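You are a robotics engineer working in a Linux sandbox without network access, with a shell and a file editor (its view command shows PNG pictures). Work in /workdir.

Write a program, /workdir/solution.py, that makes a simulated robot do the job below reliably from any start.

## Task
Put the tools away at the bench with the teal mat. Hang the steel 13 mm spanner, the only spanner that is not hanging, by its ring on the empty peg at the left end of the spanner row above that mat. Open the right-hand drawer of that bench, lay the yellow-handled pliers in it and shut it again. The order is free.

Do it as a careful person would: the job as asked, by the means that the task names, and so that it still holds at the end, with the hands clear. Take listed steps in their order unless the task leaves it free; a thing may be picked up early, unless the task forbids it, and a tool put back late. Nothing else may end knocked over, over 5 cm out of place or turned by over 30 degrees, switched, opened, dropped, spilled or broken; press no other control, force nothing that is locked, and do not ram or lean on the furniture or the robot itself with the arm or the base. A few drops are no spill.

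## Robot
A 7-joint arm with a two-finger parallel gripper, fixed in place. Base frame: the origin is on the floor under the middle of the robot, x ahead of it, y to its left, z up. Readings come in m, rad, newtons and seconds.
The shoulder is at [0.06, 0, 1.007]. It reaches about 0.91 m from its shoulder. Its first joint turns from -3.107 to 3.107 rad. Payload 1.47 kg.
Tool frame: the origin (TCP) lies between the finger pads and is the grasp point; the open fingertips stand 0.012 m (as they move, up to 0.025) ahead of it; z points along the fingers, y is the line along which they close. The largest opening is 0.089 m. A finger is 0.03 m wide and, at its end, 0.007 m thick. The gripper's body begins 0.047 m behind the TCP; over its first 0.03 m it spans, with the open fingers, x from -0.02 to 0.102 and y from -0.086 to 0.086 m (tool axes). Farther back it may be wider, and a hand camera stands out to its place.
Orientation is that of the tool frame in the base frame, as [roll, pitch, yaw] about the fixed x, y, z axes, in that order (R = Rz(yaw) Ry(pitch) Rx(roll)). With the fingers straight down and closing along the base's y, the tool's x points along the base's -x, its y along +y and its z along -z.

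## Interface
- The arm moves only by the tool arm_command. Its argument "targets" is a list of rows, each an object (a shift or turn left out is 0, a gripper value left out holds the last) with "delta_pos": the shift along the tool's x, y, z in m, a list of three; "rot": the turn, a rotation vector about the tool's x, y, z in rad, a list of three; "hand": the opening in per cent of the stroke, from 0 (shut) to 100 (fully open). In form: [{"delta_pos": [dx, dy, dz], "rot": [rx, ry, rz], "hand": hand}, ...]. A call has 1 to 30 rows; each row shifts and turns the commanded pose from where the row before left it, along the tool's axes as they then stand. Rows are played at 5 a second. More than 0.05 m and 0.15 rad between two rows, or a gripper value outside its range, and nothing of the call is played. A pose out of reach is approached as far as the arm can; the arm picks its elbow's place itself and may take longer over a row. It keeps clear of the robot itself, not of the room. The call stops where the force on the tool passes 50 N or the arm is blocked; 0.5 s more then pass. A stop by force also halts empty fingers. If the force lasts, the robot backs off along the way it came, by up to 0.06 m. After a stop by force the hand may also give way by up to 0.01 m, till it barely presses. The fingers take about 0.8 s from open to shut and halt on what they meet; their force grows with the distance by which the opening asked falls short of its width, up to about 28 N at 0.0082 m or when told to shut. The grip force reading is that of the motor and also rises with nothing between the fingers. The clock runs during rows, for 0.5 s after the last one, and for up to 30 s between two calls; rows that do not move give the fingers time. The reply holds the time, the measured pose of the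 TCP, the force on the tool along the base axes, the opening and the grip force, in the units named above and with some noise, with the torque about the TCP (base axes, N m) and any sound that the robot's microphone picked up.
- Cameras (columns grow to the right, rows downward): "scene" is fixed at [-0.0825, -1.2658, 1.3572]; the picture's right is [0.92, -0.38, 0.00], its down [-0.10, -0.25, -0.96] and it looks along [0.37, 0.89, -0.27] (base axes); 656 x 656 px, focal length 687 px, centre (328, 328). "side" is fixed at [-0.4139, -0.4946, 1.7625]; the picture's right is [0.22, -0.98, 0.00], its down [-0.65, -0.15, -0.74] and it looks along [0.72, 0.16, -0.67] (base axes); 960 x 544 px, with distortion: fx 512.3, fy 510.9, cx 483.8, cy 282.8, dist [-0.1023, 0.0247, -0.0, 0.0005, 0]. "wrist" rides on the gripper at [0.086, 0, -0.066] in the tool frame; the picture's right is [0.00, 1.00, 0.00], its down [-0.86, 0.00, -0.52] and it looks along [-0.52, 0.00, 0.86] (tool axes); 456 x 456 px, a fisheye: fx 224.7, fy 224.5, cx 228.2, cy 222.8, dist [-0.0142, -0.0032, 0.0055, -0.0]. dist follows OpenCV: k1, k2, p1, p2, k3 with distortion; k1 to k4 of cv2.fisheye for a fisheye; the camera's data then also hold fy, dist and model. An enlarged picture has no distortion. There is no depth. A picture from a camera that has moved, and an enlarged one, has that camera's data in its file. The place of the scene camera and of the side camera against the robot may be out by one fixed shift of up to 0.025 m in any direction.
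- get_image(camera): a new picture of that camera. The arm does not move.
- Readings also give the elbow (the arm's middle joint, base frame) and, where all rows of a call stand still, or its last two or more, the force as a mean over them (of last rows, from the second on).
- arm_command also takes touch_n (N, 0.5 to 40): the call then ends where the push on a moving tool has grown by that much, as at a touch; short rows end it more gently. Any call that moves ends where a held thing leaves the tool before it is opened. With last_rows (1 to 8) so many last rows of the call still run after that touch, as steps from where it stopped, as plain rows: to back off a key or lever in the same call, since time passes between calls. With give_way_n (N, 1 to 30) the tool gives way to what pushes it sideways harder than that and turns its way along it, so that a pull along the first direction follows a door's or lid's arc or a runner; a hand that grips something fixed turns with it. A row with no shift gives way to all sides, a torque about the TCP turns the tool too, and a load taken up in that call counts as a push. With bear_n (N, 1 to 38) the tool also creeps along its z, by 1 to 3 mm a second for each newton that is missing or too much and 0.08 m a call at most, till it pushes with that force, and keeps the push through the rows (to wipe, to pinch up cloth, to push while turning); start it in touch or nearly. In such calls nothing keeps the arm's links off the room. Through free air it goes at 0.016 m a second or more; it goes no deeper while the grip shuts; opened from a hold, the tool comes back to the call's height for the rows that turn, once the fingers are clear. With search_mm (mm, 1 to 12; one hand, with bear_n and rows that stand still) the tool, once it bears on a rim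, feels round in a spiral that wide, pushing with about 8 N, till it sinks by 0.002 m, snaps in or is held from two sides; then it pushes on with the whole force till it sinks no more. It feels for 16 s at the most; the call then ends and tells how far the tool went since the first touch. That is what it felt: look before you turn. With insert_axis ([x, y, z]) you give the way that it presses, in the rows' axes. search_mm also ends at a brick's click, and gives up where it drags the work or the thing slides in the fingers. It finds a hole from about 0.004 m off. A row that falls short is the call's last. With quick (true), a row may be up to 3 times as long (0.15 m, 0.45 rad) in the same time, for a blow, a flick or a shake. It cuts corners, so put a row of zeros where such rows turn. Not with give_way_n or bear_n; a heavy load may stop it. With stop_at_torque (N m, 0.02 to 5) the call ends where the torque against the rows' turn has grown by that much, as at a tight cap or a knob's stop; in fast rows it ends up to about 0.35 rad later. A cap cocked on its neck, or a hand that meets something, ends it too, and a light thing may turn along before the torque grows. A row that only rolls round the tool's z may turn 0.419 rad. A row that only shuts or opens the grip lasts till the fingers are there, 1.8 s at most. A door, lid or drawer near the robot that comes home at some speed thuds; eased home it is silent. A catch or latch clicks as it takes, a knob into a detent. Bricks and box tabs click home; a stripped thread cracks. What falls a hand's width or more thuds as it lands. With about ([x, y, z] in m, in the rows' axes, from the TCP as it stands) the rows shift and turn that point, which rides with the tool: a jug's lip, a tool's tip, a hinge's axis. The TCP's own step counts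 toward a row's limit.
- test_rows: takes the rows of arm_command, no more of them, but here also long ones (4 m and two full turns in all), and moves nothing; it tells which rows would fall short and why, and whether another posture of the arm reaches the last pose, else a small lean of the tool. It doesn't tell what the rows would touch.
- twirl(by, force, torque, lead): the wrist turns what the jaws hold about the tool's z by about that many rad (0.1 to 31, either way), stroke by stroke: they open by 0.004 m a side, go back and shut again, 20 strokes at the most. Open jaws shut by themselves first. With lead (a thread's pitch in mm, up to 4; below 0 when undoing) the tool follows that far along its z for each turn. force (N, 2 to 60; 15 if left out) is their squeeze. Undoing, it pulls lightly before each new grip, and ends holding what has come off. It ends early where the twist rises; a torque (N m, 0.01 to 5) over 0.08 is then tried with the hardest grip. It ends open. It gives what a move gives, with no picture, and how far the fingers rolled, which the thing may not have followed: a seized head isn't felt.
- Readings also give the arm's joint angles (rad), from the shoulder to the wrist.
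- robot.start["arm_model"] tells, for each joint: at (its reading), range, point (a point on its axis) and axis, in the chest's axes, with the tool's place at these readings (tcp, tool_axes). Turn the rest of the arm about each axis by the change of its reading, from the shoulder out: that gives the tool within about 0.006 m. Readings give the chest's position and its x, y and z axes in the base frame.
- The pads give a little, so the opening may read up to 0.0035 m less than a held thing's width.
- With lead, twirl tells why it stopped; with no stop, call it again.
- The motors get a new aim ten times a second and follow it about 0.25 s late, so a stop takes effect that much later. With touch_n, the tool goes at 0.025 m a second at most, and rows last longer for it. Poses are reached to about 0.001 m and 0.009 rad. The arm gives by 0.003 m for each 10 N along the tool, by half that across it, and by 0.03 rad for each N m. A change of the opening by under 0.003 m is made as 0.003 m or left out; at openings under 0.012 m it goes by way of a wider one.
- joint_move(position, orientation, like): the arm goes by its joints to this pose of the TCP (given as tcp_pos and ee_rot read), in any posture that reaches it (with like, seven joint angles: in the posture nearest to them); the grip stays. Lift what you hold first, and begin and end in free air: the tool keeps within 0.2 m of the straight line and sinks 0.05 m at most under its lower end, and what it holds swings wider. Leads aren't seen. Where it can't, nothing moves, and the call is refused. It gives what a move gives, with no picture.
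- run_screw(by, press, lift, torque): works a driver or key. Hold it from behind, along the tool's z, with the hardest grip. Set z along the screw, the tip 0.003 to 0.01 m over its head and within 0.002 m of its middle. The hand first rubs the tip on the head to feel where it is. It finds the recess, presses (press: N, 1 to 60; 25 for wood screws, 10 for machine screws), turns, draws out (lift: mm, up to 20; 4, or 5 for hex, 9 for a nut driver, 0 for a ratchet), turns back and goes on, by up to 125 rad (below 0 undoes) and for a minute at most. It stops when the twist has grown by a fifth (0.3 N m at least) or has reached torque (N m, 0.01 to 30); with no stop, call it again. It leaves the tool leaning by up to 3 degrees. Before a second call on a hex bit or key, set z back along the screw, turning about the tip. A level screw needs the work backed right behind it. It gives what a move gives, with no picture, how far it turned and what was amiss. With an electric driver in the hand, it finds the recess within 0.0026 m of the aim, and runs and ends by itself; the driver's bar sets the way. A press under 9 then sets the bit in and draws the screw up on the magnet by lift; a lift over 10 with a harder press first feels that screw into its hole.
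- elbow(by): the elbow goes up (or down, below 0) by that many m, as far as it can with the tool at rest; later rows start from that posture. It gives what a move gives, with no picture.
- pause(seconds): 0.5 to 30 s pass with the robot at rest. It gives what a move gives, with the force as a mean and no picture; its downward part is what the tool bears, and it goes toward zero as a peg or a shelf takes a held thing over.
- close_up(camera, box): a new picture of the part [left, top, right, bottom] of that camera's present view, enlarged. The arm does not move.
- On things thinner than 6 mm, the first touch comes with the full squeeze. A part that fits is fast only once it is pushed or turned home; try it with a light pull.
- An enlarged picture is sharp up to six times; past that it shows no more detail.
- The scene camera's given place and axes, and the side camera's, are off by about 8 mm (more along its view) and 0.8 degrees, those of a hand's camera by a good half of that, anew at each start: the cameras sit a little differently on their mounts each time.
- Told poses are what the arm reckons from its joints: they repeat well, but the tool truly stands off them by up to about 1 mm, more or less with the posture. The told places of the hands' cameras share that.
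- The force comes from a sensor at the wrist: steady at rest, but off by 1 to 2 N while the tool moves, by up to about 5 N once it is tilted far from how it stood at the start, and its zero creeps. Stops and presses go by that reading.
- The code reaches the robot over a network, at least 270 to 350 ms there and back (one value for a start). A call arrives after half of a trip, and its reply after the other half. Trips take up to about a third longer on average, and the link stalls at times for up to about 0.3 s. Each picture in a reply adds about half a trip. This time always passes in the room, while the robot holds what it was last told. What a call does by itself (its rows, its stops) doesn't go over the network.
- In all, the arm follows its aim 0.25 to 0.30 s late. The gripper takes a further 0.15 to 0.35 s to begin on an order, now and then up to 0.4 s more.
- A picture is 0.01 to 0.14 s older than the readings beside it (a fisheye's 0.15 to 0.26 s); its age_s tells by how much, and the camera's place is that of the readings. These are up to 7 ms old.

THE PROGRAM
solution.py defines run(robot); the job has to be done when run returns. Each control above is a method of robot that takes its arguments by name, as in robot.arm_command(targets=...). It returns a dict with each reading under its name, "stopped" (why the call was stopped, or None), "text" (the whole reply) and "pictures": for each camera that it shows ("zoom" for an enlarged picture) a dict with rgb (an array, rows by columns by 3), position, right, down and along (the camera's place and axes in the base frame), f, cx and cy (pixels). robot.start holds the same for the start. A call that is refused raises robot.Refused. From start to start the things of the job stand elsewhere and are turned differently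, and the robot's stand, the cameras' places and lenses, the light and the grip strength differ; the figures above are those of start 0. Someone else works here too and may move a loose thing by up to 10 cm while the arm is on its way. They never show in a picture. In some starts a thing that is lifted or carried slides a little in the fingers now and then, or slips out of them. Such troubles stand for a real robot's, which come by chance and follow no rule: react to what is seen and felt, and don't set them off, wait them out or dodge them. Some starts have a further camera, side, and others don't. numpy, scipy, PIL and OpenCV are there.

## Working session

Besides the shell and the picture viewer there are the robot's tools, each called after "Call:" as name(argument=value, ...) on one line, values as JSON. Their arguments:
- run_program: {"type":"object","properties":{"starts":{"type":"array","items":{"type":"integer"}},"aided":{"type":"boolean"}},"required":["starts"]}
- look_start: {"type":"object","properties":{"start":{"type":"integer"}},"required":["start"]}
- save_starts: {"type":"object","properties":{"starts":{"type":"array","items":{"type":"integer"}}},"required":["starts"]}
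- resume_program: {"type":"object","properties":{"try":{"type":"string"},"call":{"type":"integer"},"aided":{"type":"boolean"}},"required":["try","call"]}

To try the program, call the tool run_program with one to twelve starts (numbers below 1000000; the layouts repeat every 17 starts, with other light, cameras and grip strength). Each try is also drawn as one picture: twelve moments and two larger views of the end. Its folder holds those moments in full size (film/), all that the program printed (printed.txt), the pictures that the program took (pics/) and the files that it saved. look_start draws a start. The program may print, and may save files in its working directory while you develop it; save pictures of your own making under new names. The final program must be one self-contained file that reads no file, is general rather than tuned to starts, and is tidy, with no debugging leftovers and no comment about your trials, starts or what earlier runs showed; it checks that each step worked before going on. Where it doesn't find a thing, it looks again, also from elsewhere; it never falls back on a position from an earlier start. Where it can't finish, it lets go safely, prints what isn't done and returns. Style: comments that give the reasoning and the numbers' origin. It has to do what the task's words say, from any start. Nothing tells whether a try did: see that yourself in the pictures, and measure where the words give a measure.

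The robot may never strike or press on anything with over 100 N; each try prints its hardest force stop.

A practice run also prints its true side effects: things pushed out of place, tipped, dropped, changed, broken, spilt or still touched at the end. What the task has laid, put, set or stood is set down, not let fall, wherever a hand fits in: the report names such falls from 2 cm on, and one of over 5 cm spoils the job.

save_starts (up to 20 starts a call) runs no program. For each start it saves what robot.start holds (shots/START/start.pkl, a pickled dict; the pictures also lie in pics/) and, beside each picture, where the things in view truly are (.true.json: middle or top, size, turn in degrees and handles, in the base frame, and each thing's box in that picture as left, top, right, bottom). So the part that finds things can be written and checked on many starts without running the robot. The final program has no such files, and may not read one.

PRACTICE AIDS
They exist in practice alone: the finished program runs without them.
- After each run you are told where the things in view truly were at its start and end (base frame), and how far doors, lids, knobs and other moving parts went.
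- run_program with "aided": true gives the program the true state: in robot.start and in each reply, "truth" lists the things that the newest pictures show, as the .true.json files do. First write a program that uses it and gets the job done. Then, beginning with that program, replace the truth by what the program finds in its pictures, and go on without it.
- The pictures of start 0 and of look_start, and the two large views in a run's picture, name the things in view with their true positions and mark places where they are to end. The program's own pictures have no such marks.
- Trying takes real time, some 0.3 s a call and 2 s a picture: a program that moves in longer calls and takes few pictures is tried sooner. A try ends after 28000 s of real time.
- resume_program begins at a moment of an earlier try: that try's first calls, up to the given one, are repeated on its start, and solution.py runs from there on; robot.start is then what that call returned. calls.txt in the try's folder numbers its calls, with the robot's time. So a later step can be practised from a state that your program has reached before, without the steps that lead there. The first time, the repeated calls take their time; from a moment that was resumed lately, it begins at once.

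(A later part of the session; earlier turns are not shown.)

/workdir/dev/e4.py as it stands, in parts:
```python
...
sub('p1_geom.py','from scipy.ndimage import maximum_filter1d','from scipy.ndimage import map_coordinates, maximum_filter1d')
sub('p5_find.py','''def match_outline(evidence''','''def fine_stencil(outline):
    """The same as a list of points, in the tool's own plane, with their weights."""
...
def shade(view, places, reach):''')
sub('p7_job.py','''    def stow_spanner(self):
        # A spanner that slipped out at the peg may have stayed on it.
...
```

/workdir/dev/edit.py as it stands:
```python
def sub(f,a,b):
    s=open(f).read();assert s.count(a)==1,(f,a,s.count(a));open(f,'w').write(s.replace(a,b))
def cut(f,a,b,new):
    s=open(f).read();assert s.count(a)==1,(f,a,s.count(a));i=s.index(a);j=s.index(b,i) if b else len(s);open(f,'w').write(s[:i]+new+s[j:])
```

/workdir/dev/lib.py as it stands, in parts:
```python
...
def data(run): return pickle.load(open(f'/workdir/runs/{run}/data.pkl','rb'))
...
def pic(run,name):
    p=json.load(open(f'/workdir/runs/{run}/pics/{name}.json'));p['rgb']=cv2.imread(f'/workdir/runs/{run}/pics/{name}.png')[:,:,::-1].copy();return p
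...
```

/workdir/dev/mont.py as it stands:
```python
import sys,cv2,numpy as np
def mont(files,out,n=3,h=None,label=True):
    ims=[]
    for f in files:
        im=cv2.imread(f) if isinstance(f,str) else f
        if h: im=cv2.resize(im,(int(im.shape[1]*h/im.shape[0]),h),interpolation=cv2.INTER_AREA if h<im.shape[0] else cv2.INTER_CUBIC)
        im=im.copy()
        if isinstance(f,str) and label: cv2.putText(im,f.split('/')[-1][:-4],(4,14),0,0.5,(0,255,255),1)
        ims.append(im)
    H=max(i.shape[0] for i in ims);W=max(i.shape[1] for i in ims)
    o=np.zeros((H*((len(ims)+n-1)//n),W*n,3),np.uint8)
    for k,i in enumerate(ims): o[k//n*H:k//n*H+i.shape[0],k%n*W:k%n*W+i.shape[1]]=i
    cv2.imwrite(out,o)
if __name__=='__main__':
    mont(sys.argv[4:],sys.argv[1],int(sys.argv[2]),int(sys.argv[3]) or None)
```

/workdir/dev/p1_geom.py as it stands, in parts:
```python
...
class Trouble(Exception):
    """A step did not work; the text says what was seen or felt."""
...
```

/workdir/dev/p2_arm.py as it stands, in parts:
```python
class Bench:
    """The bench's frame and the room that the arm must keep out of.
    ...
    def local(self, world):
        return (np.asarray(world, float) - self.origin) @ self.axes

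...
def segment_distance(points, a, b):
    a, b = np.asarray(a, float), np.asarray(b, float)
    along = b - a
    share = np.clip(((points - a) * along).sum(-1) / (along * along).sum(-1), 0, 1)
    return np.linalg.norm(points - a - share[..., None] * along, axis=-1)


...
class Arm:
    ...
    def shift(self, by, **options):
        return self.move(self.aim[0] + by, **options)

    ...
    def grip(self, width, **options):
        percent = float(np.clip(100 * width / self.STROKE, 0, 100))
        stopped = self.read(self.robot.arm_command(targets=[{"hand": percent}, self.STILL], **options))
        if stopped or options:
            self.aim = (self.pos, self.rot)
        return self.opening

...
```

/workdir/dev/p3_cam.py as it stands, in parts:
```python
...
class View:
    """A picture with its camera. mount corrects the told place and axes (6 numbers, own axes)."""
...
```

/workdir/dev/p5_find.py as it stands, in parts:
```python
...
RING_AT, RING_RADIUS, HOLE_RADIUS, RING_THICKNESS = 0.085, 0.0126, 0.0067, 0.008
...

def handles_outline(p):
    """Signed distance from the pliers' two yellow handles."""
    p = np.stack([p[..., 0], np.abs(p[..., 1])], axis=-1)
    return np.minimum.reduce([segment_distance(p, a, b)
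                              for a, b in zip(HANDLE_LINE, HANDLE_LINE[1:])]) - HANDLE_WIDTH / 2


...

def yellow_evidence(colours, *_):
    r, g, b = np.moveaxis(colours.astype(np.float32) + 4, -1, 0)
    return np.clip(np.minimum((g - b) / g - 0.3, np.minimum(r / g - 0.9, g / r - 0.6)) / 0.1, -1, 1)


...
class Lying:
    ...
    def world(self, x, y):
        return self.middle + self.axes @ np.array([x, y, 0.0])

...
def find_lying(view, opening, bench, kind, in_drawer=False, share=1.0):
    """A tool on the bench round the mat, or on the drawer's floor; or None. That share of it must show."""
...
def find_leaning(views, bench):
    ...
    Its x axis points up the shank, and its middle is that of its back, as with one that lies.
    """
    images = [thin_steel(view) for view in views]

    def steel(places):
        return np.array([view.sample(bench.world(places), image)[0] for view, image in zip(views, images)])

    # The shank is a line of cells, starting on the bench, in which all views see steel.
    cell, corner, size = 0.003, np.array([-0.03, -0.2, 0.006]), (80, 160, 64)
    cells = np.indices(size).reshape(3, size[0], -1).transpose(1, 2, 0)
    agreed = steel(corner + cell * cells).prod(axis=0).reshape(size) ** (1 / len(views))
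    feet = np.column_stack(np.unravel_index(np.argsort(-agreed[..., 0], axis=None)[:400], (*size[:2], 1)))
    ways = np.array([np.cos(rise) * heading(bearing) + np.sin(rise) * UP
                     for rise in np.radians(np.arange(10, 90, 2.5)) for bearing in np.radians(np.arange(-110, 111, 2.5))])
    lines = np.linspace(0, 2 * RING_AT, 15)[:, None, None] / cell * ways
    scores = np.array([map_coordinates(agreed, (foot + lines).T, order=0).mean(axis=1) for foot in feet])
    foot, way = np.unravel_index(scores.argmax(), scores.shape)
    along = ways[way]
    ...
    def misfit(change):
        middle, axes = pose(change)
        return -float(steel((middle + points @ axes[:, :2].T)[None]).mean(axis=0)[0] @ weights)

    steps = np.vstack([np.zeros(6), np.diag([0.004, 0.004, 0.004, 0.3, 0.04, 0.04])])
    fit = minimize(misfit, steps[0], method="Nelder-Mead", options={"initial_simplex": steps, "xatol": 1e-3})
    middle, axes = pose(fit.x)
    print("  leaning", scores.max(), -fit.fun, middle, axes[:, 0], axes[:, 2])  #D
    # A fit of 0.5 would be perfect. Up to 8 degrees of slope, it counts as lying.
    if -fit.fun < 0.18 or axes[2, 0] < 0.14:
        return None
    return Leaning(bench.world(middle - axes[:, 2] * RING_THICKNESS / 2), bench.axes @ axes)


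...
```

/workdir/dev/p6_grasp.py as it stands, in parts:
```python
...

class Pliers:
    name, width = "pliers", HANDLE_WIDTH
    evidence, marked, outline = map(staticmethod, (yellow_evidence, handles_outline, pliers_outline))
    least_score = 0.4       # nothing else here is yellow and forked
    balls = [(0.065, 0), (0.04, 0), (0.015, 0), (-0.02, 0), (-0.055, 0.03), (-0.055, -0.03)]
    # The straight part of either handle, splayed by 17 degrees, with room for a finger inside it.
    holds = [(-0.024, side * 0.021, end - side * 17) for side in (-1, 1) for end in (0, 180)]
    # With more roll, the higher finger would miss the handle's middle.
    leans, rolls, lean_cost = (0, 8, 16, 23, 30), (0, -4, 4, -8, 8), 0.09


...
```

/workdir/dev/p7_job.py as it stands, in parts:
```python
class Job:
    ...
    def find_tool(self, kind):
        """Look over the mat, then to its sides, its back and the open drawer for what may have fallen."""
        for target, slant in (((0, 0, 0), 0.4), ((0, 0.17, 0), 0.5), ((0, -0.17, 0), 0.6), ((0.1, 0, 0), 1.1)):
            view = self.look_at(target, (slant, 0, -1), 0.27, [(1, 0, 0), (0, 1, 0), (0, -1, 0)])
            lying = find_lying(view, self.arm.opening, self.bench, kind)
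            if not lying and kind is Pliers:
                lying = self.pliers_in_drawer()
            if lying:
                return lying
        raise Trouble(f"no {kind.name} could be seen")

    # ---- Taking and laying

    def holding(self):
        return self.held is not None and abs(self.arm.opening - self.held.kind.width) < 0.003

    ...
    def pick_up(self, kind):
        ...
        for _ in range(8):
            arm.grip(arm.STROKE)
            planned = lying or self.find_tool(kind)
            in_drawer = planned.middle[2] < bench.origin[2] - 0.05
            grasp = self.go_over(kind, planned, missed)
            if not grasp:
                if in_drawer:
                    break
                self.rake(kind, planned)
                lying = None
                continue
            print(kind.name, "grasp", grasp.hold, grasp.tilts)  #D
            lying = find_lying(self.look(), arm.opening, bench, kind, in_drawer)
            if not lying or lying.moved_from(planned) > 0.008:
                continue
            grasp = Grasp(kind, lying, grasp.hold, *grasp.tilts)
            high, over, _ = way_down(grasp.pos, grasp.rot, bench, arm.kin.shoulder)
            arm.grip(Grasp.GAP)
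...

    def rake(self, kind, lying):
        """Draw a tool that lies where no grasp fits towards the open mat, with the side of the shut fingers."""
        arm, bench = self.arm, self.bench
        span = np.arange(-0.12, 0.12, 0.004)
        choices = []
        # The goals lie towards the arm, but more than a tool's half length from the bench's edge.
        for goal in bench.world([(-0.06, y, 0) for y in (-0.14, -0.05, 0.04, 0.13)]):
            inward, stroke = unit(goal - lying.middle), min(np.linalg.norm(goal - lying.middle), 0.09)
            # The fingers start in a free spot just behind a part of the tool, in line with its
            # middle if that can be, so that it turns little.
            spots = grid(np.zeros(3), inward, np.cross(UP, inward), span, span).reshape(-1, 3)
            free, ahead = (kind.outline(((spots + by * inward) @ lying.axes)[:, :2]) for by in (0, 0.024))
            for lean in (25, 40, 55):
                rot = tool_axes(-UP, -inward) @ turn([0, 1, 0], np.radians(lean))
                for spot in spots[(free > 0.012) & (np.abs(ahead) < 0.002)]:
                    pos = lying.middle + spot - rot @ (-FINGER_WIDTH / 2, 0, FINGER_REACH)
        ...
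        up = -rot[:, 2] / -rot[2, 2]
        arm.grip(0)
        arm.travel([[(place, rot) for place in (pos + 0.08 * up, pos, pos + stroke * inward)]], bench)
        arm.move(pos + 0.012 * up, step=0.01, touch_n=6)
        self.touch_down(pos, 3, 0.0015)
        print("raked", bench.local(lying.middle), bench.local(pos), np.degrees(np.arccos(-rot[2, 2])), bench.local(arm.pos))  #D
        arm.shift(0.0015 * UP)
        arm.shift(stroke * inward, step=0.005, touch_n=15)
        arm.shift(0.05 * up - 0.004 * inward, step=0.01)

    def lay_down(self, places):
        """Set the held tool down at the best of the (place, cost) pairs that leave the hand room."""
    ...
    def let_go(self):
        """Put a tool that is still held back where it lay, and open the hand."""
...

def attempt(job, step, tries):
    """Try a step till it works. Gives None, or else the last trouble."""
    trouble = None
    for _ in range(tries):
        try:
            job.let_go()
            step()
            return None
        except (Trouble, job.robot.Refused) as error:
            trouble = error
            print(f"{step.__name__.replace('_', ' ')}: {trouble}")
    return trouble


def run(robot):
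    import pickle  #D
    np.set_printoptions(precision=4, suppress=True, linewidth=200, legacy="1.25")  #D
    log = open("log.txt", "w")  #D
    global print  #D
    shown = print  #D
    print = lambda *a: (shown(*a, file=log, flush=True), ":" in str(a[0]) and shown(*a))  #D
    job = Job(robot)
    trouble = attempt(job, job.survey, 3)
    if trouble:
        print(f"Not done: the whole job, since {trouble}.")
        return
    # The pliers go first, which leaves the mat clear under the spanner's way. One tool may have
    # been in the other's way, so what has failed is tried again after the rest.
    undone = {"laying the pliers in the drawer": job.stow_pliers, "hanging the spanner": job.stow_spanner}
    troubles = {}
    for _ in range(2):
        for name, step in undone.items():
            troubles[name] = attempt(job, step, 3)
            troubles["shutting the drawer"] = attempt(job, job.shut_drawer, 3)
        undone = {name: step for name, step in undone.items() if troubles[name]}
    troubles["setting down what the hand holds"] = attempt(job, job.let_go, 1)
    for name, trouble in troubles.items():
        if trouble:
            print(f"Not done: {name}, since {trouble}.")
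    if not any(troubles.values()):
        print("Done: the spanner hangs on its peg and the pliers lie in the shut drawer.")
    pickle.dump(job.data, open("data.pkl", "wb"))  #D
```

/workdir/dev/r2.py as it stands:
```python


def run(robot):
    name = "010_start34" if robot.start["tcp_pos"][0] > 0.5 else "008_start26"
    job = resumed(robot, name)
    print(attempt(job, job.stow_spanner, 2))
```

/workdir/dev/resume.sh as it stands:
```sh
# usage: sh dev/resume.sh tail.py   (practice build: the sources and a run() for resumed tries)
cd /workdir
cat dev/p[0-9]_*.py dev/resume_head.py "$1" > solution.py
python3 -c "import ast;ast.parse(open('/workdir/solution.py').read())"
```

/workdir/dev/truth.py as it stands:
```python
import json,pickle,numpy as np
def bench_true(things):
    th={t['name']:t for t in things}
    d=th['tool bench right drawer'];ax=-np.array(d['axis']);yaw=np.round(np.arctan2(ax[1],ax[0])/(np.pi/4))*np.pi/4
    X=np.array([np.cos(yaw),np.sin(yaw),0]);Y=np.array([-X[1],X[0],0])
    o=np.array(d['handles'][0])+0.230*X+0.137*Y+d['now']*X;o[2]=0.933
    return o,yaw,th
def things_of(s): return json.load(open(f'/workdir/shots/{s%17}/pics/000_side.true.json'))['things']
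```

View /workdir/viz/m.png

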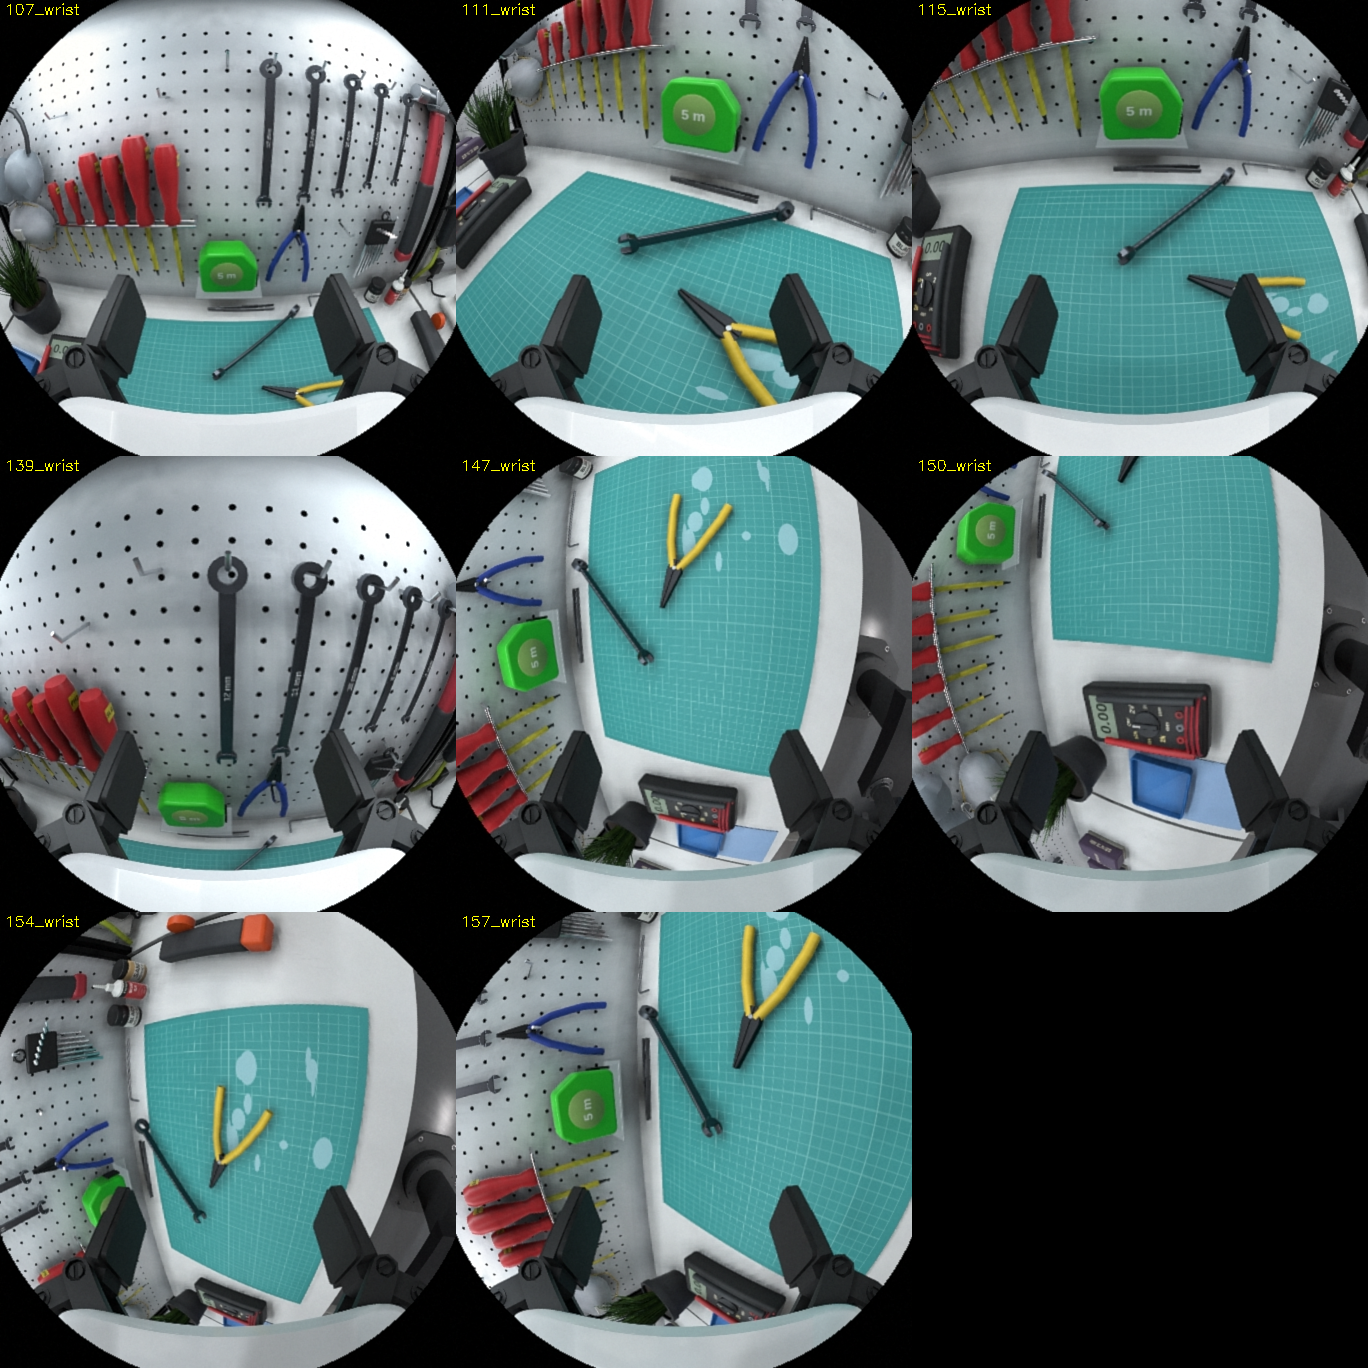

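```bash
cd /workdir/dev && cat > t25.py <<'E'
from lib import *
import lib
def steel2(colours, on_mat, shown):
    r, g, _ = np.moveaxis(colours.astype(np.float32) + 4, -1, 0)
    if (on_mat & shown).sum() < 100:
        return np.zeros_like(r)
    mat_ratio, mat_green = np.median((r / g)[on_mat & shown]), np.median(g[on_mat & shown])
    grey = np.clip((r / g - mat_ratio - 0.24) / 0.12, -1, 1)
    dark = np.clip((np.where(on_mat,0.62,0.85) - g / mat_green) / 0.15, -1, 1)
    return np.where(on_mat, np.maximum(grey,dark), dark)
class S2(Spanner): evidence=staticmethod(steel2)
def test(run,src,names,op=0.089):
    d=data(src);B=Bench(*d['bench'][:2])
    for n in names:
        v=View(pic(run,f'{n}_wrist'),d['bench'][2]);print(run,n)
        find_lying(v,op,B,Spanner);find_lying(v,op,B,S2)
test('014_start26','008_start26',['147','150','154','157'])
test('010_start34','010_start34',['167','171','225','229','232','235'])
test('010_start34','010_start34',['175'],0.024)
print(Bench(*data('008_start26')['bench'][:2]).local([0.307,0.766,0.944]))
E
python3 t25.py
```

```text
014_start26 147
  match spanner [  0.0119  -0.0878 266.8814   0.4681]
  match spanner [  0.1056   0.0049 309.7791   0.5991]
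014_start26 150
  match spanner [-0.0023  0.272   7.9234  0.36  ]
  match spanner [  0.1039   0.0047 128.8019   0.4275]
014_start26 154
  match spanner [  0.0117  -0.0868 266.7117   0.4394]
  match spanner [ -0.0243  -0.0678 232.5798   0.4533]
014_start26 157
  match spanner [ 0.0153 -0.047  85.1842  0.4486]
  match spanner [  0.1075   0.0049 309.6556   0.5196]
010_start34 167
  match spanner [ -0.0456   0.0927 310.3853   0.7854]
  match spanner [ -0.0468   0.0925 310.4757   0.6572]
010_start34 171
  match spanner [ -0.0455   0.0923 310.3431   0.8168]
  match spanner [ -0.0459   0.0925 310.3847   0.7488]
010_start34 225
  match spanner [-0.1313 -0.3612  0.      0.4045]
  match spanner [-0.1313 -0.3612  0.      0.4045]
010_start34 229
  match spanner [ 0.2022  0.2726 89.9969  0.365 ]
  match spanner [ 0.2022  0.2726 89.9969  0.365 ]
010_start34 232
  match spanner [ -0.0798  -0.3658 179.6347   0.4254]
  match spanner [ -0.0797  -0.3658 179.6544   0.4254]
010_start34 235
  match spanner [-0.0117  0.2567  7.9834  0.3134]
  match spanner [-0.0117  0.2567  7.9834  0.3134]
010_start34 175
  match spanner [ -0.0457   0.0934 310.3375   0.7447]
  match spanner [ -0.0456   0.0939 309.9527   0.5836]
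[0.1046 0.004  0.0108]
```

```bash
cd /workdir/dev && cat > e5.py <<'E'
from edit import *
sub('p5_find.py','''def handles_outline(p):''','''def edge_outline(p):
    """The same for the spanner standing on its narrow edge, as it looks from a little aside."""
    return segment_distance(p, (-0.093, 0), (0.093, 0)) - RING_THICKNESS / 2


def handles_outline(p):''')
sub('p5_find.py','''def yellow_evidence(colours, *_):''','''def dark_evidence(colours, on_mat, shown):
    """From -1 to 1: much darker than the mat. On its edge the spanner mirrors the mat and is not grey."""
    green = colours[..., 1].astype(np.float32) + 4
    mat_green = np.median(green[on_mat & shown]) if (on_mat & shown).any() else 1.0
    return np.clip((0.6 - green / mat_green) / 0.15, -1, 1) * on_mat


def yellow_evidence(colours, *_):''')
sub('p6_grasp.py','''class Pliers:''','''class SpannerOnEdge:
    name = "spanner on its edge"  #D
    evidence, marked = map(staticmethod, (dark_evidence, edge_outline))
    least_score = 0.45


class Pliers:''')
sub('p5_find.py','''    cell, corner, size = 0.003, np.array([-0.03, -0.2, 0.006]), (80, 160, 64)
''','''    # The cells end before the dark corner between bench and board.
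    cell, corner, size = 0.003, np.array([-0.03, -0.2, 0.006]), (80, 160, 64)
''')
E
python3 e5.py; cat > t25.py <<'E'
from lib import *
def test(run,src,names,op=0.089):
    d=data(src);B=Bench(*d['bench'][:2])
    for n in names:
        v=View(pic(run,f'{n}_wrist'),d['bench'][2]);print(run,n,end='')
        find_lying(v,op,B,SpannerOnEdge)
test('014_start26','008_start26',['147','150','154','157'])
test('008_start26','008_start26',['088','091','093','096'])
test('010_start34','010_start34',['167','225','229','232','235'])
print(Bench(*data('008_start26')['bench'][:2]).local([0.307,0.766,0.944]))
E
python3 t25.py
```

```text
014_start26 147  match spanner on its edge [  0.1032   0.0068 309.7491   0.4962]
014_start26 150  match spanner on its edge [  0.1005   0.0084 310.596    0.4343]
014_start26 154  match spanner on its edge [  0.1027   0.0117 123.5676   0.2894]
014_start26 157  match spanner on its edge [  0.1035   0.0074 309.9264   0.3484]
008_start26 088  match spanner on its edge [-0.038  -0.2239 -0.001   0.2086]
008_start26 091  match spanner on its edge [-0.013  -0.0407 51.6046  0.268 ]
008_start26 093  match spanner on its edge [ -0.0414  -0.2268 180.0035   0.2087]
008_start26 096  match spanner on its edge [ 0.0152 -0.0342 80.2932  0.2222]
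010_start34 167  match spanner on its edge [ -0.0632   0.1028 309.6381   0.2599]
010_start34 225  match spanner on its edge [ -0.0424  -0.2238 180.0015   0.2088]
010_start34 229  match spanner on its edge [-0.0416  0.2268 -0.0037  0.2088]
010_start34 232  match spanner on its edge [ -0.0414  -0.2268 180.0035   0.2087]
010_start34 235  match spanner on its edge [ 0.0124  0.2228 -0.0037  0.2088]
[0.1046 0.004  0.0108]
```

```bash
cd /workdir/dev && cat > t25.py <<'E'
from lib import *
def ev(th,w):
    def f(colours, on_mat, shown):
        green = colours[..., 1].astype(np.float32) + 4
        mat_green = np.median(green[on_mat & shown]) if (on_mat & shown).any() else 1.0
        return np.clip((th - green / mat_green) / w, -1, 1) * on_mat
    return f
import io,contextlib
def test(run,src,names,K,op=0.089):
    d=data(src);B=Bench(*d['bench'][:2]);out=[]
    for n in names:
        v=View(pic(run,f'{n}_wrist'),d['bench'][2])
        s=io.StringIO()
        with contextlib.redirect_stdout(s): find_lying(v,op,B,K)
        out.append(s.getvalue().strip(' ]\n').split()[-1][:4])
    return ' '.join(out)
for th,w,hw in ((0.6,0.15,0.004),(0.7,0.12,0.004),(0.7,0.12,0.005),(0.65,0.1,0.005),(0.75,0.12,0.006)):
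    class K(SpannerOnEdge):
        evidence=staticmethod(ev(th,w)); marked=staticmethod(lambda p:segment_distance(p, (-0.093, 0), (0.093, 0)) - hw)
    print(th,w,hw,test('014_start26','008_start26',['147','150','154','157'],K),'|',test('008_start26','008_start26',['088','091','093','096'],K),test('010_start34','010_start34',['167','225','229','235'],K))
E
python3 t25.py
```

```text
0.6 0.15 0.004 0.49 0.43 0.28 0.34 | 0.20 0.26 0.20 0.22 0.25 0.20 0.20 0.20
0.7 0.12 0.004 0.36 0.53 0.25 0.36 | 0.26 0.38 0.27 0.28 0.36 0.20 0.20 0.20
0.7 0.12 0.005 0.42 0.52 0.27 0.34 | 0.25 0.37 0.26 0.28 0.34 0.20 0.20 0.20
0.65 0.1 0.005 0.51 0.52 0.30 0.31 | 0.21 0.33 0.22 0.26 0.29 0.20 0.20 0.20
0.75 0.12 0.006 0.42 0.49 0.30 0.36 | 0.31 0.41 0.30 0.31 0.36 0.22 0.22 0.22
```

```bash
cd /workdir/dev && cat > e6.py <<'E'
from edit import *
sub('p5_find.py','(0.093, 0)) - RING_THICKNESS / 2','(0.093, 0)) - 0.005')
sub('p5_find.py','np.clip((0.6 - green / mat_green) / 0.15, -1, 1) * on_mat','np.clip((0.65 - green / mat_green) / 0.1, -1, 1) * on_mat')
sub('p6_grasp.py','    least_score = 0.45\n','    least_score = 0.4       # the pliers and the mat\'s border fit by up to 0.33\n')
sub('p5_find.py','''    # The cells end before the dark corner between bench and board.
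''','')
sub('p5_find.py','''    # A fit of 0.5 would be perfect. Up to 8 degrees of slope, it counts as lying.
    if -fit.fun < 0.18 or axes[2, 0] < 0.14:
        return None''','''    # The dark corner between bench and board fits by up to 0.17, but would have its foot in the
    # board. With under 8 degrees of slope, the spanner counts as lying.
    if -fit.fun < 0.19 or (middle - 0.09 * axes[:, 0])[0] > 0.2 or axes[2, 0] < 0.14:
        return None''')
sub('p7_job.py','''            if lying:
                return lying
        raise Trouble(f"no {kind.name} could be seen")''','''            if lying:
                return lying
            # A spanner that has fallen may stand on its narrow edge; a push from the side lays it flat.
            standing = kind is Spanner and find_lying(view, self.arm.opening, self.bench, SpannerOnEdge)
            if standing:
                self.rake(kind, standing, [standing.world(0, y) for y in (-0.05, 0.05)])
        raise Trouble(f"no {kind.name} could be seen")''')
sub('p7_job.py','''                self.rake(kind, planned)
''','''                # Towards the arm, but more than a tool's half length from the bench's edge.
                self.rake(kind, planned, bench.world([(-0.06, y, 0) for y in (-0.14, -0.05, 0.04, 0.13)]))
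''')
sub('p7_job.py','''    def rake(self, kind, lying):
        """Draw a tool that lies where no grasp fits towards the open mat, with the side of the shut fingers."""''','''    def rake(self, kind, lying, goals):
        """Push a tool that no grasp fits towards one of the goals, with the side of the shut fingers."""''')
sub('p7_job.py','''        # The goals lie towards the arm, but more than a tool's half length from the bench's edge.
        for goal in bench.world([(-0.06, y, 0) for y in (-0.14, -0.05, 0.04, 0.13)]):
''','''        for goal in goals:
''')
sub('p7_job.py','''        arm.shift(0.05 * up - 0.004 * inward, step=0.01)
''','''        arm.shift(0.05 * up - 0.004 * inward, step=0.01)
        arm.grip(arm.STROKE)
''')
cut('p7_job.py','def attempt(job, step, tries):','def run(robot):','''def attempt(job, step, tries):
    """Try a step till it works. Gives None, or else the last trouble."""
    trouble = None
    while tries > 0:
        try:
            job.let_go()
            step()
            return None
        except (Trouble, job.robot.Refused) as error:
            trouble = error
            print(f"{step.__name__.replace('_', ' ')}: {trouble}")
            # A tool that slips out is no sign that the step cannot work, so it counts for less.
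            tries -= 0.5 if job.held and not job.holding() else 1
    return trouble


''')
E
python3 e6.py; cd ..; sh dev/resume.sh dev/r2.py; sed -n 50,130p runs/014_start26/calls.txt | tr '\n' ';'
```

```text
50 84.2 s joint_move;51 84.6 s get_image;52 86.1 s pause;53 87.4 s pause;54 88.7 s arm_command;55 89.8 s joint_move;56 91.2 s pause;57 91.5 s get_image;58 93.0 s joint_move;59 94.3 s pause;60 94.6 s get_image;61 97.2 s joint_move;62 99.3 s joint_move;63 100.6 s pause;64 100.9 s get_image;65 102.8 s joint_move;66 104.4 s pause;67 104.7 s get_image;68 107.4 s joint_move;69 109.9 s joint_move;70 112.1 s joint_move;71 113.5 s pause;72 113.8 s get_image;73 117.3 s arm_command;74 120.2 s joint_move;75 123.9 s arm_command;76 125.8 s arm_command;77 128.7 s arm_command;78 130.1 s pause;79 132.3 s arm_command;80 134.3 s joint_move;81 135.6 s pause;82 136.0 s get_image;83 137.7 s joint_move;84 139.1 s pause;85 139.4 s get_image;86 141.8 s joint_move;87 143.1 s pause;88 143.4 s get_image;89 145.4 s joint_move;90 146.9 s pause;91 147.2 s get_image;92 149.5 s joint_move;93 150.8 s pause;94 151.2 s get_image;95 155.7 s joint_move;96 157.7 s joint_move;97 159.0 s pause;98 159.4 s get_image;99 161.7 s arm_command;100 163.0 s pause;101 163.4 s get_image;102 165.4 s joint_move;103 166.7 s pause;104 167.0 s get_image;105 167.5 s close_up;106 169.3 s arm_command;107 170.6 s pause;108 171.0 s get_image;109 171.5 s close_up;110 173.2 s arm_command;111 174.6 s pause;112 174.9 s get_image;113 175.5 s close_up;114 177.5 s arm_command;115 179.7 s arm_command;116 181.8 s joint_move;117 183.8 s joint_move;118 185.1 s pause;119 185.4 s get_image;120 187.7 s joint_move;121 189.1 s pause;122 189.4 s get_image;123 192.8 s joint_move;124 194.2 s pause;125 194.6 s get_image;126 198.0 s joint_move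;127 199.3 s pause;128 199.7 s get_image;
```

Call:
resume_program(try="014_start26", call=82)

```text
start 26: the program ran to its end; ended at 773 s after 293 calls; force stops 0; side effects: none; picture: runs/015_start26/film.png
truly, at the start (base frame, m): spanner middle [0.177, 0.555, 0.937], turned -176.0 degrees; first spanner peg top [0.254, 0.848, 1.31], turned 0.0 degrees; tool bench right drawer middle [0.43, 0.586, 0.803], slid to 0.0 (shut 0.0, open 0.306); pliers middle [0.366, 0.663, 0.938], turned 159.0 degrees
truly, at the end (base frame, m): spanner middle [0.273, 0.739, 0.936], turned 67.0 degrees; first spanner peg top [0.254, 0.848, 1.31], turned 0.0 degrees; tool bench right drawer middle [0.43, 0.586, 0.803], slid to 0.0 (shut 0.0, open 0.306); pliers middle [0.415, 0.639, 0.938], turned 142.0 degrees; craft mat middle [0.306, 0.654, 0.931], turned 0.0 degrees; tape measure middle [0.257, 0.848, 1.028], turned 2.0 degrees; tweezers middle [0.279, 0.84, 0.933], turned 1.0 degrees; long-nose pliers middle [0.355, 0.852, 1.062], turned 0.0 degrees; screwdriver middle [0.18, 0.848, 1.099], turned -159.0 degrees; multimeter middle [0.0, 0.65, 0.956], turned 8.0 degrees; screwdriver middle [0.141, 0.848, 1.118], turned -161.0 degrees; screwdriver middle [0.105, 0.848, 1.105], turned -57.0 degrees; spanner middle [0.301, 0.85, 1.223], turned 88.0 degrees; hex key middle [0.464, 0.848, 0.932], turned 178.0 degrees; screwdriver middle [0.068, 0.848, 1.119], turned -159.0 degrees; tool bench left drawer middle [0.026, 0.586, 0.803], slid to 0.0 (shut 0.0, open 0.306)
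truly, parts that move: tool bench right drawer slides from 0 (shut) to 306 (open) mm: 0 at the start, 0 to 0 on the way, 0 at the end; tool bench left drawer slides from 0 (shut) to 306 (open) mm: 0 at the start, 0 to 0 on the way, 0 at the end
0.    ] [0.1079 0.0074 0.0288] 39.99999999999999 [0.1059 0.0066 0.0271]
  match spanner [  0.0774  -0.0345 357.2571   0.6475]
raked [ 0.0774 -0.0345  0.    ] [ 0.0705 -0.0535  0.029 ] 24.99999999999999 [ 0.0699 -0.0536  0.0274]
  match spanner [  0.0736  -0.0145 343.8408   0.6666]
raked [ 0.0736 -0.0145  0.    ] [ 0.104  -0.0064  0.0288] 39.99999999999999 [ 0.1029 -0.0071  0.0271]
  match spanner [ 0.071  -0.0408  0.8199  0.6669]
raked [ 0.071  -0.0408  0.    ] [ 0.0977 -0.0572  0.0288] 39.99999999999999 [ 0.0961 -0.0565  0.0274]
  match spanner [  0.0736  -0.01   345.0946   0.6514]
raked [ 0.0736 -0.01    0.    ] [ 0.1037 -0.001   0.0288] 39.99999999999999 [ 0.1009 -0.002   0.0274]
  match spanner [ 0.0708 -0.0366  2.0022  0.6587]
raked [ 0.0708 -0.0366  0.    ] [ 0.098  -0.0525  0.0288] 39.99999999999999 [ 0.096  -0.0511  0.0272]
  match spanner [  0.0728  -0.0054 347.352    0.6387]
raked [ 0.0728 -0.0054  0.    ] [0.1026 0.0046 0.0288] 39.99999999999999 [0.1007 0.004  0.0275]
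stow spanner: the spanner could not be picked up
  leaning 0.66953623 0.1961049735546112 [ 0.198  -0.15    0.0039] [-0.3439  0.9052  0.2497] [-0.7256 -0.4249  0.5413]
tip [0.1606 0.0575 0.3824] [0.161  0.0569 0.383 ]
  match spanner [ 0.0715 -0.0311  4.5535  0.6293]
raked [ 0.0715 -0.0311  0.    ] [ 0.0992 -0.046   0.0288] 39.99999999999999 [ 0.0976 -0.0449  0.0272]
  match spanner [  0.0732  -0.0016 347.704    0.6254]
raked [ 0.0732 -0.0016  0.    ] [0.1027 0.0092 0.0288] 39.99999999999999 [0.1005 0.0079 0.0272]
  match spanner [ 0.0708 -0.0277  5.9407  0.6173]
raked [ 0.0708 -0.0277  0.    ] [ 0.0987 -0.0422  0.0288] 39.99999999999999 [ 0.0969 -0.0413  0.0272]
  match spanner [  0.0726   0.0021 348.7823   0.6113]
raked [0.0726 0.0021 0.    ] [0.1018 0.0136 0.0288] 39.99999999999999 [0.0999 0.013  0.0272]
  match spanner [ 0.0709 -0.0246  7.2045  0.6131]
raked [ 0.0709 -0.0246  0.    ] [ 0.099  -0.0385  0.0288] 39.99999999999999 [ 0.0967 -0.0371  0.0274]
  match spanner [  0.0718   0.0057 350.6149   0.6131]
raked [0.0718 0.0057 0.    ] [0.1008 0.018  0.0288] 39.99999999999999 [0.0993 0.0173 0.0272]
  match spanner [ 0.0711 -0.0204  9.0984  0.6062]
raked [ 0.0711 -0.0204  0.    ] [ 0.0997 -0.0336  0.0288] 39.99999999999999 [ 0.0981 -0.0327  0.0274]
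  match spanner [  0.0721   0.0101 351.6792   0.6042]
raked [0.0721 0.0101 0.    ] [ 0.0781 -0.0116  0.029 ] 24.99999999999999 [ 0.0765 -0.0105  0.0275]
stow spanner: the spanner could not be picked up
the spanner could not be picked up
```

```bash
cd /workdir && head -30 runs/015_start26/printed.txt | cut -c1-200
```

```text
keys ['stopped', 'text', 'time_s', 'tcp_pos', 'ee_rot', 'ft_force', 'torque', 'opening', 'finger_force', 'joint angles', 'elbow', 'chest position', 'chest axes', 'taken', 'pictures', 'arm_model']
  leaning 0.75330997 0.15841525793075562 [ 0.1958 -0.1159  0.0073] [-0.3068 -0.939   0.1553] [-0.7498  0.3389  0.5683]
tip [0.1605 0.0573 0.3822] [0.1609 0.0571 0.383 ]
  match spanner [  0.1176   0.0205 316.1618   0.4985]
  match spanner on its edge [  0.1132   0.0202 131.4431   0.3072]
  match spanner [  0.1184   0.0202 316.2467   0.534 ]
raked [0.1184 0.0202 0.    ] [0.1348 0.0224 0.0266] 55.00000000000001 [0.1298 0.0229 0.0247]
  match spanner [  0.0868  -0.0035 334.0988   0.6374]
raked [ 0.0868 -0.0035  0.    ] [0.1079 0.0074 0.0288] 39.99999999999999 [0.1059 0.0066 0.0271]
  match spanner [  0.0774  -0.0345 357.2571   0.6475]
raked [ 0.0774 -0.0345  0.    ] [ 0.0705 -0.0535  0.029 ] 24.99999999999999 [ 0.0699 -0.0536  0.0274]
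  match spanner [  0.0736  -0.0145 343.8408   0.6666]
raked [ 0.0736 -0.0145  0.    ] [ 0.104  -0.0064  0.0288] 39.99999999999999 [ 0.1029 -0.0071  0.0271]
  match spanner [ 0.071  -0.0408  0.8199  0.6669]
raked [ 0.071  -0.0408  0.    ] [ 0.0977 -0.0572  0.0288] 39.99999999999999 [ 0.0961 -0.0565  0.0274]
  match spanner [  0.0736  -0.01   345.0946   0.6514]
raked [ 0.0736 -0.01    0.    ] [ 0.1037 -0.001   0.0288] 39.99999999999999 [ 0.1009 -0.002   0.0274]
  match spanner [ 0.0708 -0.0366  2.0022  0.6587]
raked [ 0.0708 -0.0366  0.    ] [ 0.098  -0.0525  0.0288] 39.99999999999999 [ 0.096  -0.0511  0.0272]
  match spanner [  0.0728  -0.0054 347.352    0.6387]
raked [ 0.0728 -0.0054  0.    ] [0.1026 0.0046 0.0288] 39.99999999999999 [0.1007 0.004  0.0275]
stow spanner: the spanner could not be picked up
  leaning 0.66953623 0.1961049735546112 [ 0.198  -0.15    0.0039] [-0.3439  0.9052  0.2497] [-0.7256 -0.4249  0.5413]
tip [0.1606 0.0575 0.3824] [0.161  0.0569 0.383 ]
  match spanner [ 0.0715 -0.0311  4.5535  0.6293]
raked [ 0.0715 -0.0311  0.    ] [ 0.0992 -0.046   0.0288] 39.99999999999999 [ 0.0976 -0.0449  0.0272]
  match spanner [  0.0732  -0.0016 347.704    0.6254]
raked [ 0.0732 -0.0016  0.    ] [0.1027 0.0092 0.0288] 39.99999999999999 [0.1005 0.0079 0.0272]
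  match spanner [ 0.0708 -0.0277  5.9407  0.6173]
raked [ 0.0708 -0.0277  0.    ] [ 0.0987 -0.0422  0.0288] 39.99999999999999 [ 0.0969 -0.0413  0.0272]
```

View /workdir/runs/015_start26/film.png

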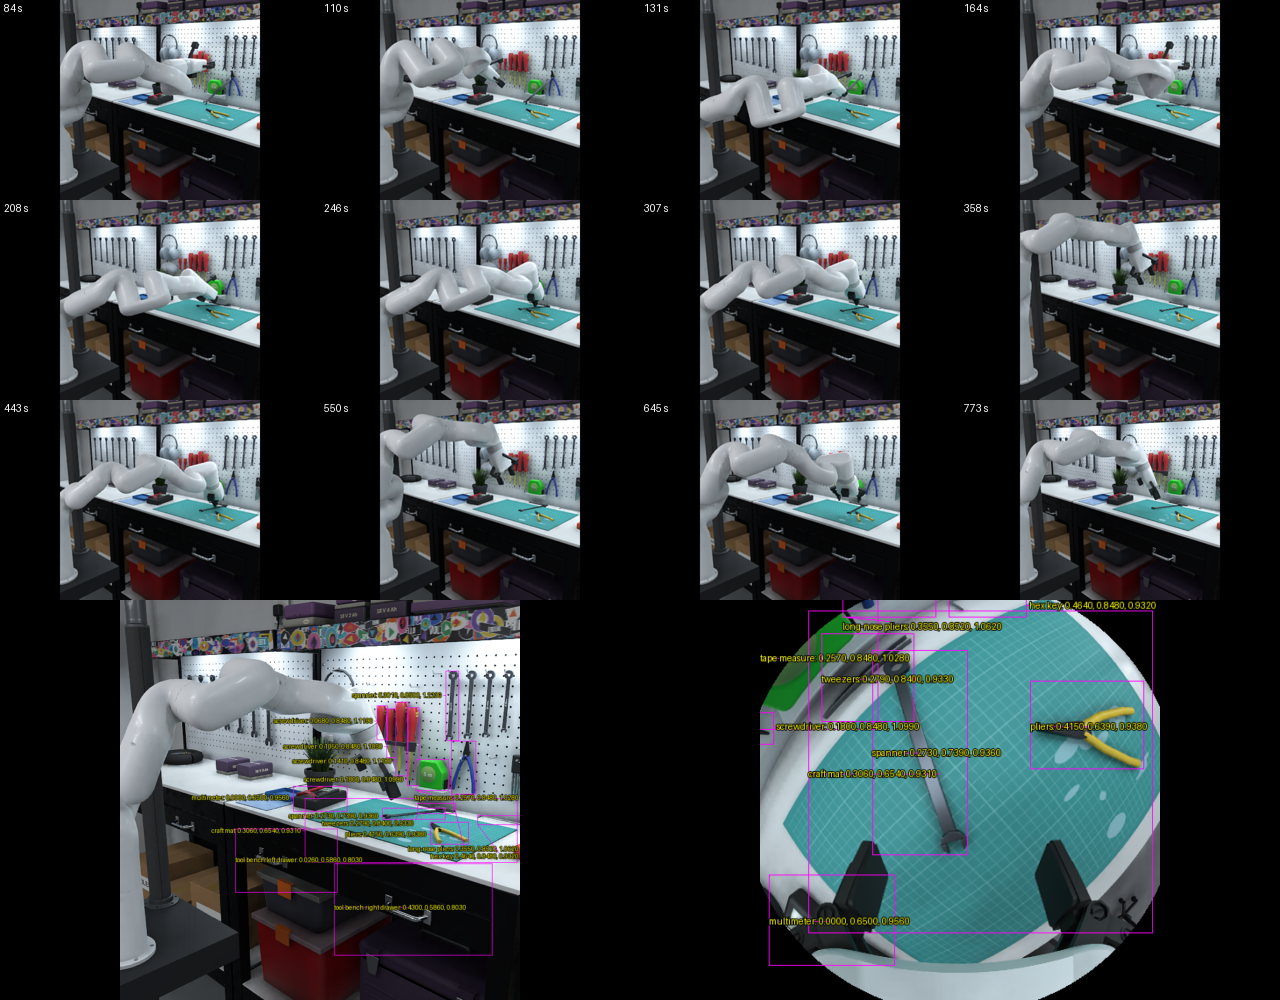

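```bash
cd /workdir && python3 dev/mont.py viz/m.png 3 456 $(ls runs/015_start26/pics/*_wrist.png | sed -n '4,5p;12,15p')
```

```text
(no output)
```

View /workdir/viz/m.png

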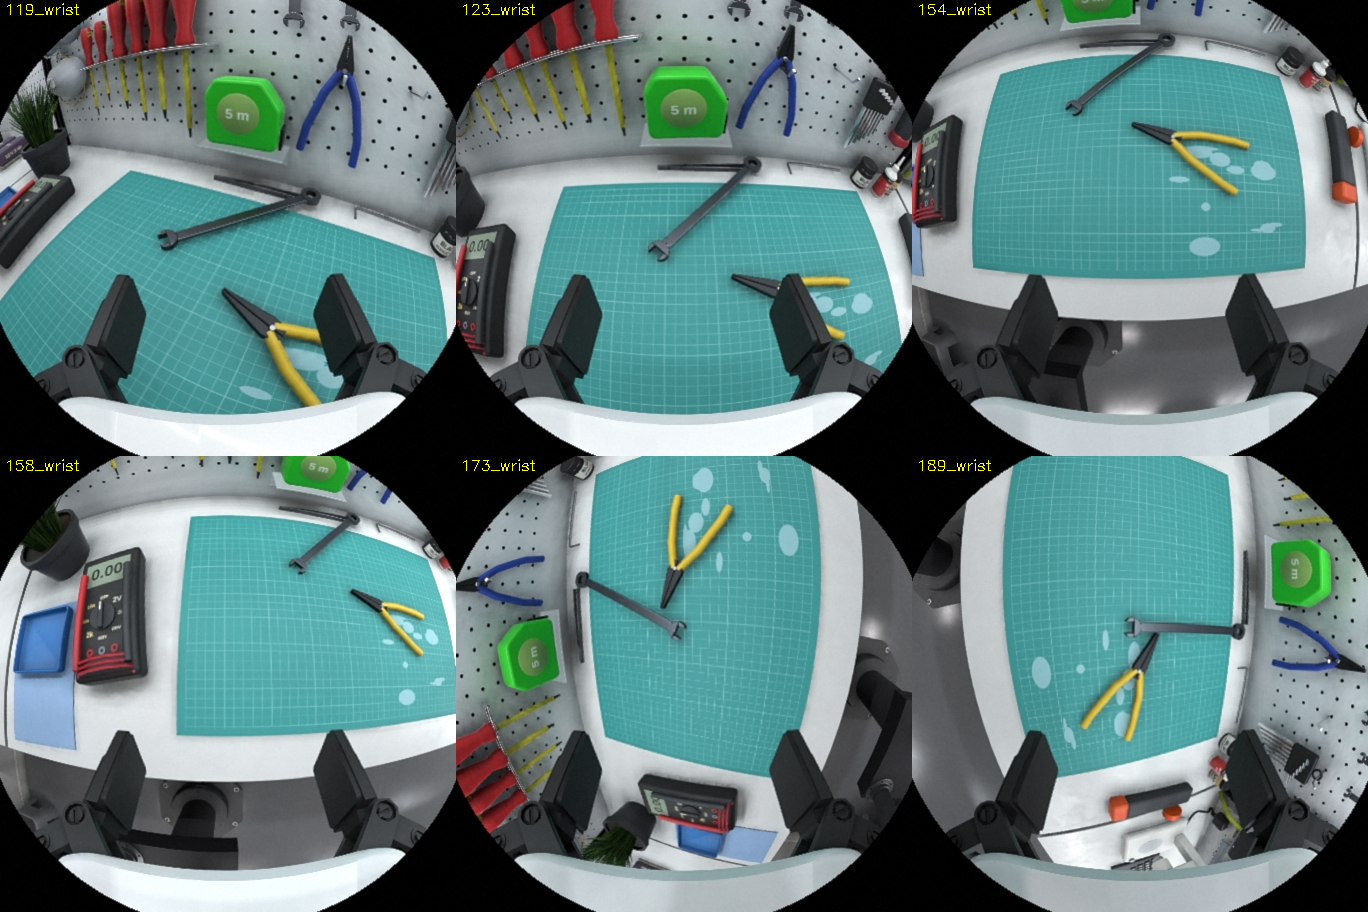

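```bash
cd /workdir/dev && cat > t25.py <<'E'
from lib import *
import io,contextlib
def steel2(colours, on_mat, shown):
    r, g, b = np.moveaxis(colours.astype(np.float32) + 4, -1, 0)
    if (on_mat & shown).sum() < 100:
        return np.zeros_like(r)
    mat_ratio, mat_green = np.median((r / g)[on_mat & shown]), np.median(g[on_mat & shown])
    grey = np.clip((r / g - mat_ratio - OFF) / 0.12, -1, 1)
    dark = np.clip((DK - g / mat_green) / 0.15, -1, 1)
    return np.minimum(np.where(on_mat, grey, dark), np.clip((b / r - 0.6) / 0.1, -1, 1))
def test(run,src,names,K,op=0.089):
    d=data(src);B=Bench(*d['bench'][:2]);out=[]
    for n in names:
        v=View(pic(run,f'{n}_wrist'),d['bench'][2])
        s=io.StringIO()
        with contextlib.redirect_stdout(s): find_lying(v,op,B,K)
        w=s.getvalue().replace('[',' ').strip(' ]\n').split()
        out.append('%s(%.2f)'%(w[-1][:4],float(w[-3])))
    return ' '.join(out)
class K(Spanner): evidence=staticmethod(steel2)
for k,OFF,DK in ((Spanner,0,0),(K,0.24,0.85),(K,0.24,0.7),(K,0.18,0.7)):
    print(OFF,DK,test('015_start26','008_start26',['123','154','158','173','189'],k),test('010_start34','010_start34',['167','171'],k),'\n   |',test('008_start26','008_start26',['088','091','093','096'],k),test('010_start34','010_start34',['225','229','232','235'],k))
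E
python3 t25.py
```

```text
0 0 0.60(0.02) 0.49(0.02) 0.53(0.02) 0.63(-0.00) 0.64(-0.03) 0.78(0.09) 0.81(0.09) 
   | 0.46(-0.09) 0.44(-0.09) 0.45(-0.36) 0.45(-0.09) 0.40(-0.36) 0.36(0.27) 0.42(-0.37) 0.31(0.26)
0.24 0.85 0.60(0.02) 0.49(0.02) 0.53(0.02) 0.63(-0.00) 0.64(-0.03) 0.78(0.09) 0.81(0.09) 
   | 0.45(-0.36) 0.33(0.17) 0.48(-0.36) 0.27(0.17) 0.43(-0.36) 0.36(0.27) 0.44(-0.37) 0.31(0.26)
0.24 0.7 0.63(0.02) 0.53(0.02) 0.57(0.02) 0.64(-0.00) 0.65(-0.03) 0.78(0.09) 0.81(0.09) 
   | 0.32(0.26) 0.38(0.27) 0.44(-0.36) 0.26(0.06) 0.37(-0.00) 0.36(0.27) 0.39(-0.37) 0.32(0.26)
0.18 0.7 0.64(0.02) 0.58(0.02) 0.61(0.02) 0.67(-0.00) 0.66(-0.03) 0.76(0.09) 0.78(0.09) 
   | 0.32(0.26) 0.38(0.27) 0.44(-0.36) 0.26(0.06) 0.37(-0.00) 0.36(0.27) 0.39(-0.37) 0.32(0.26)
```

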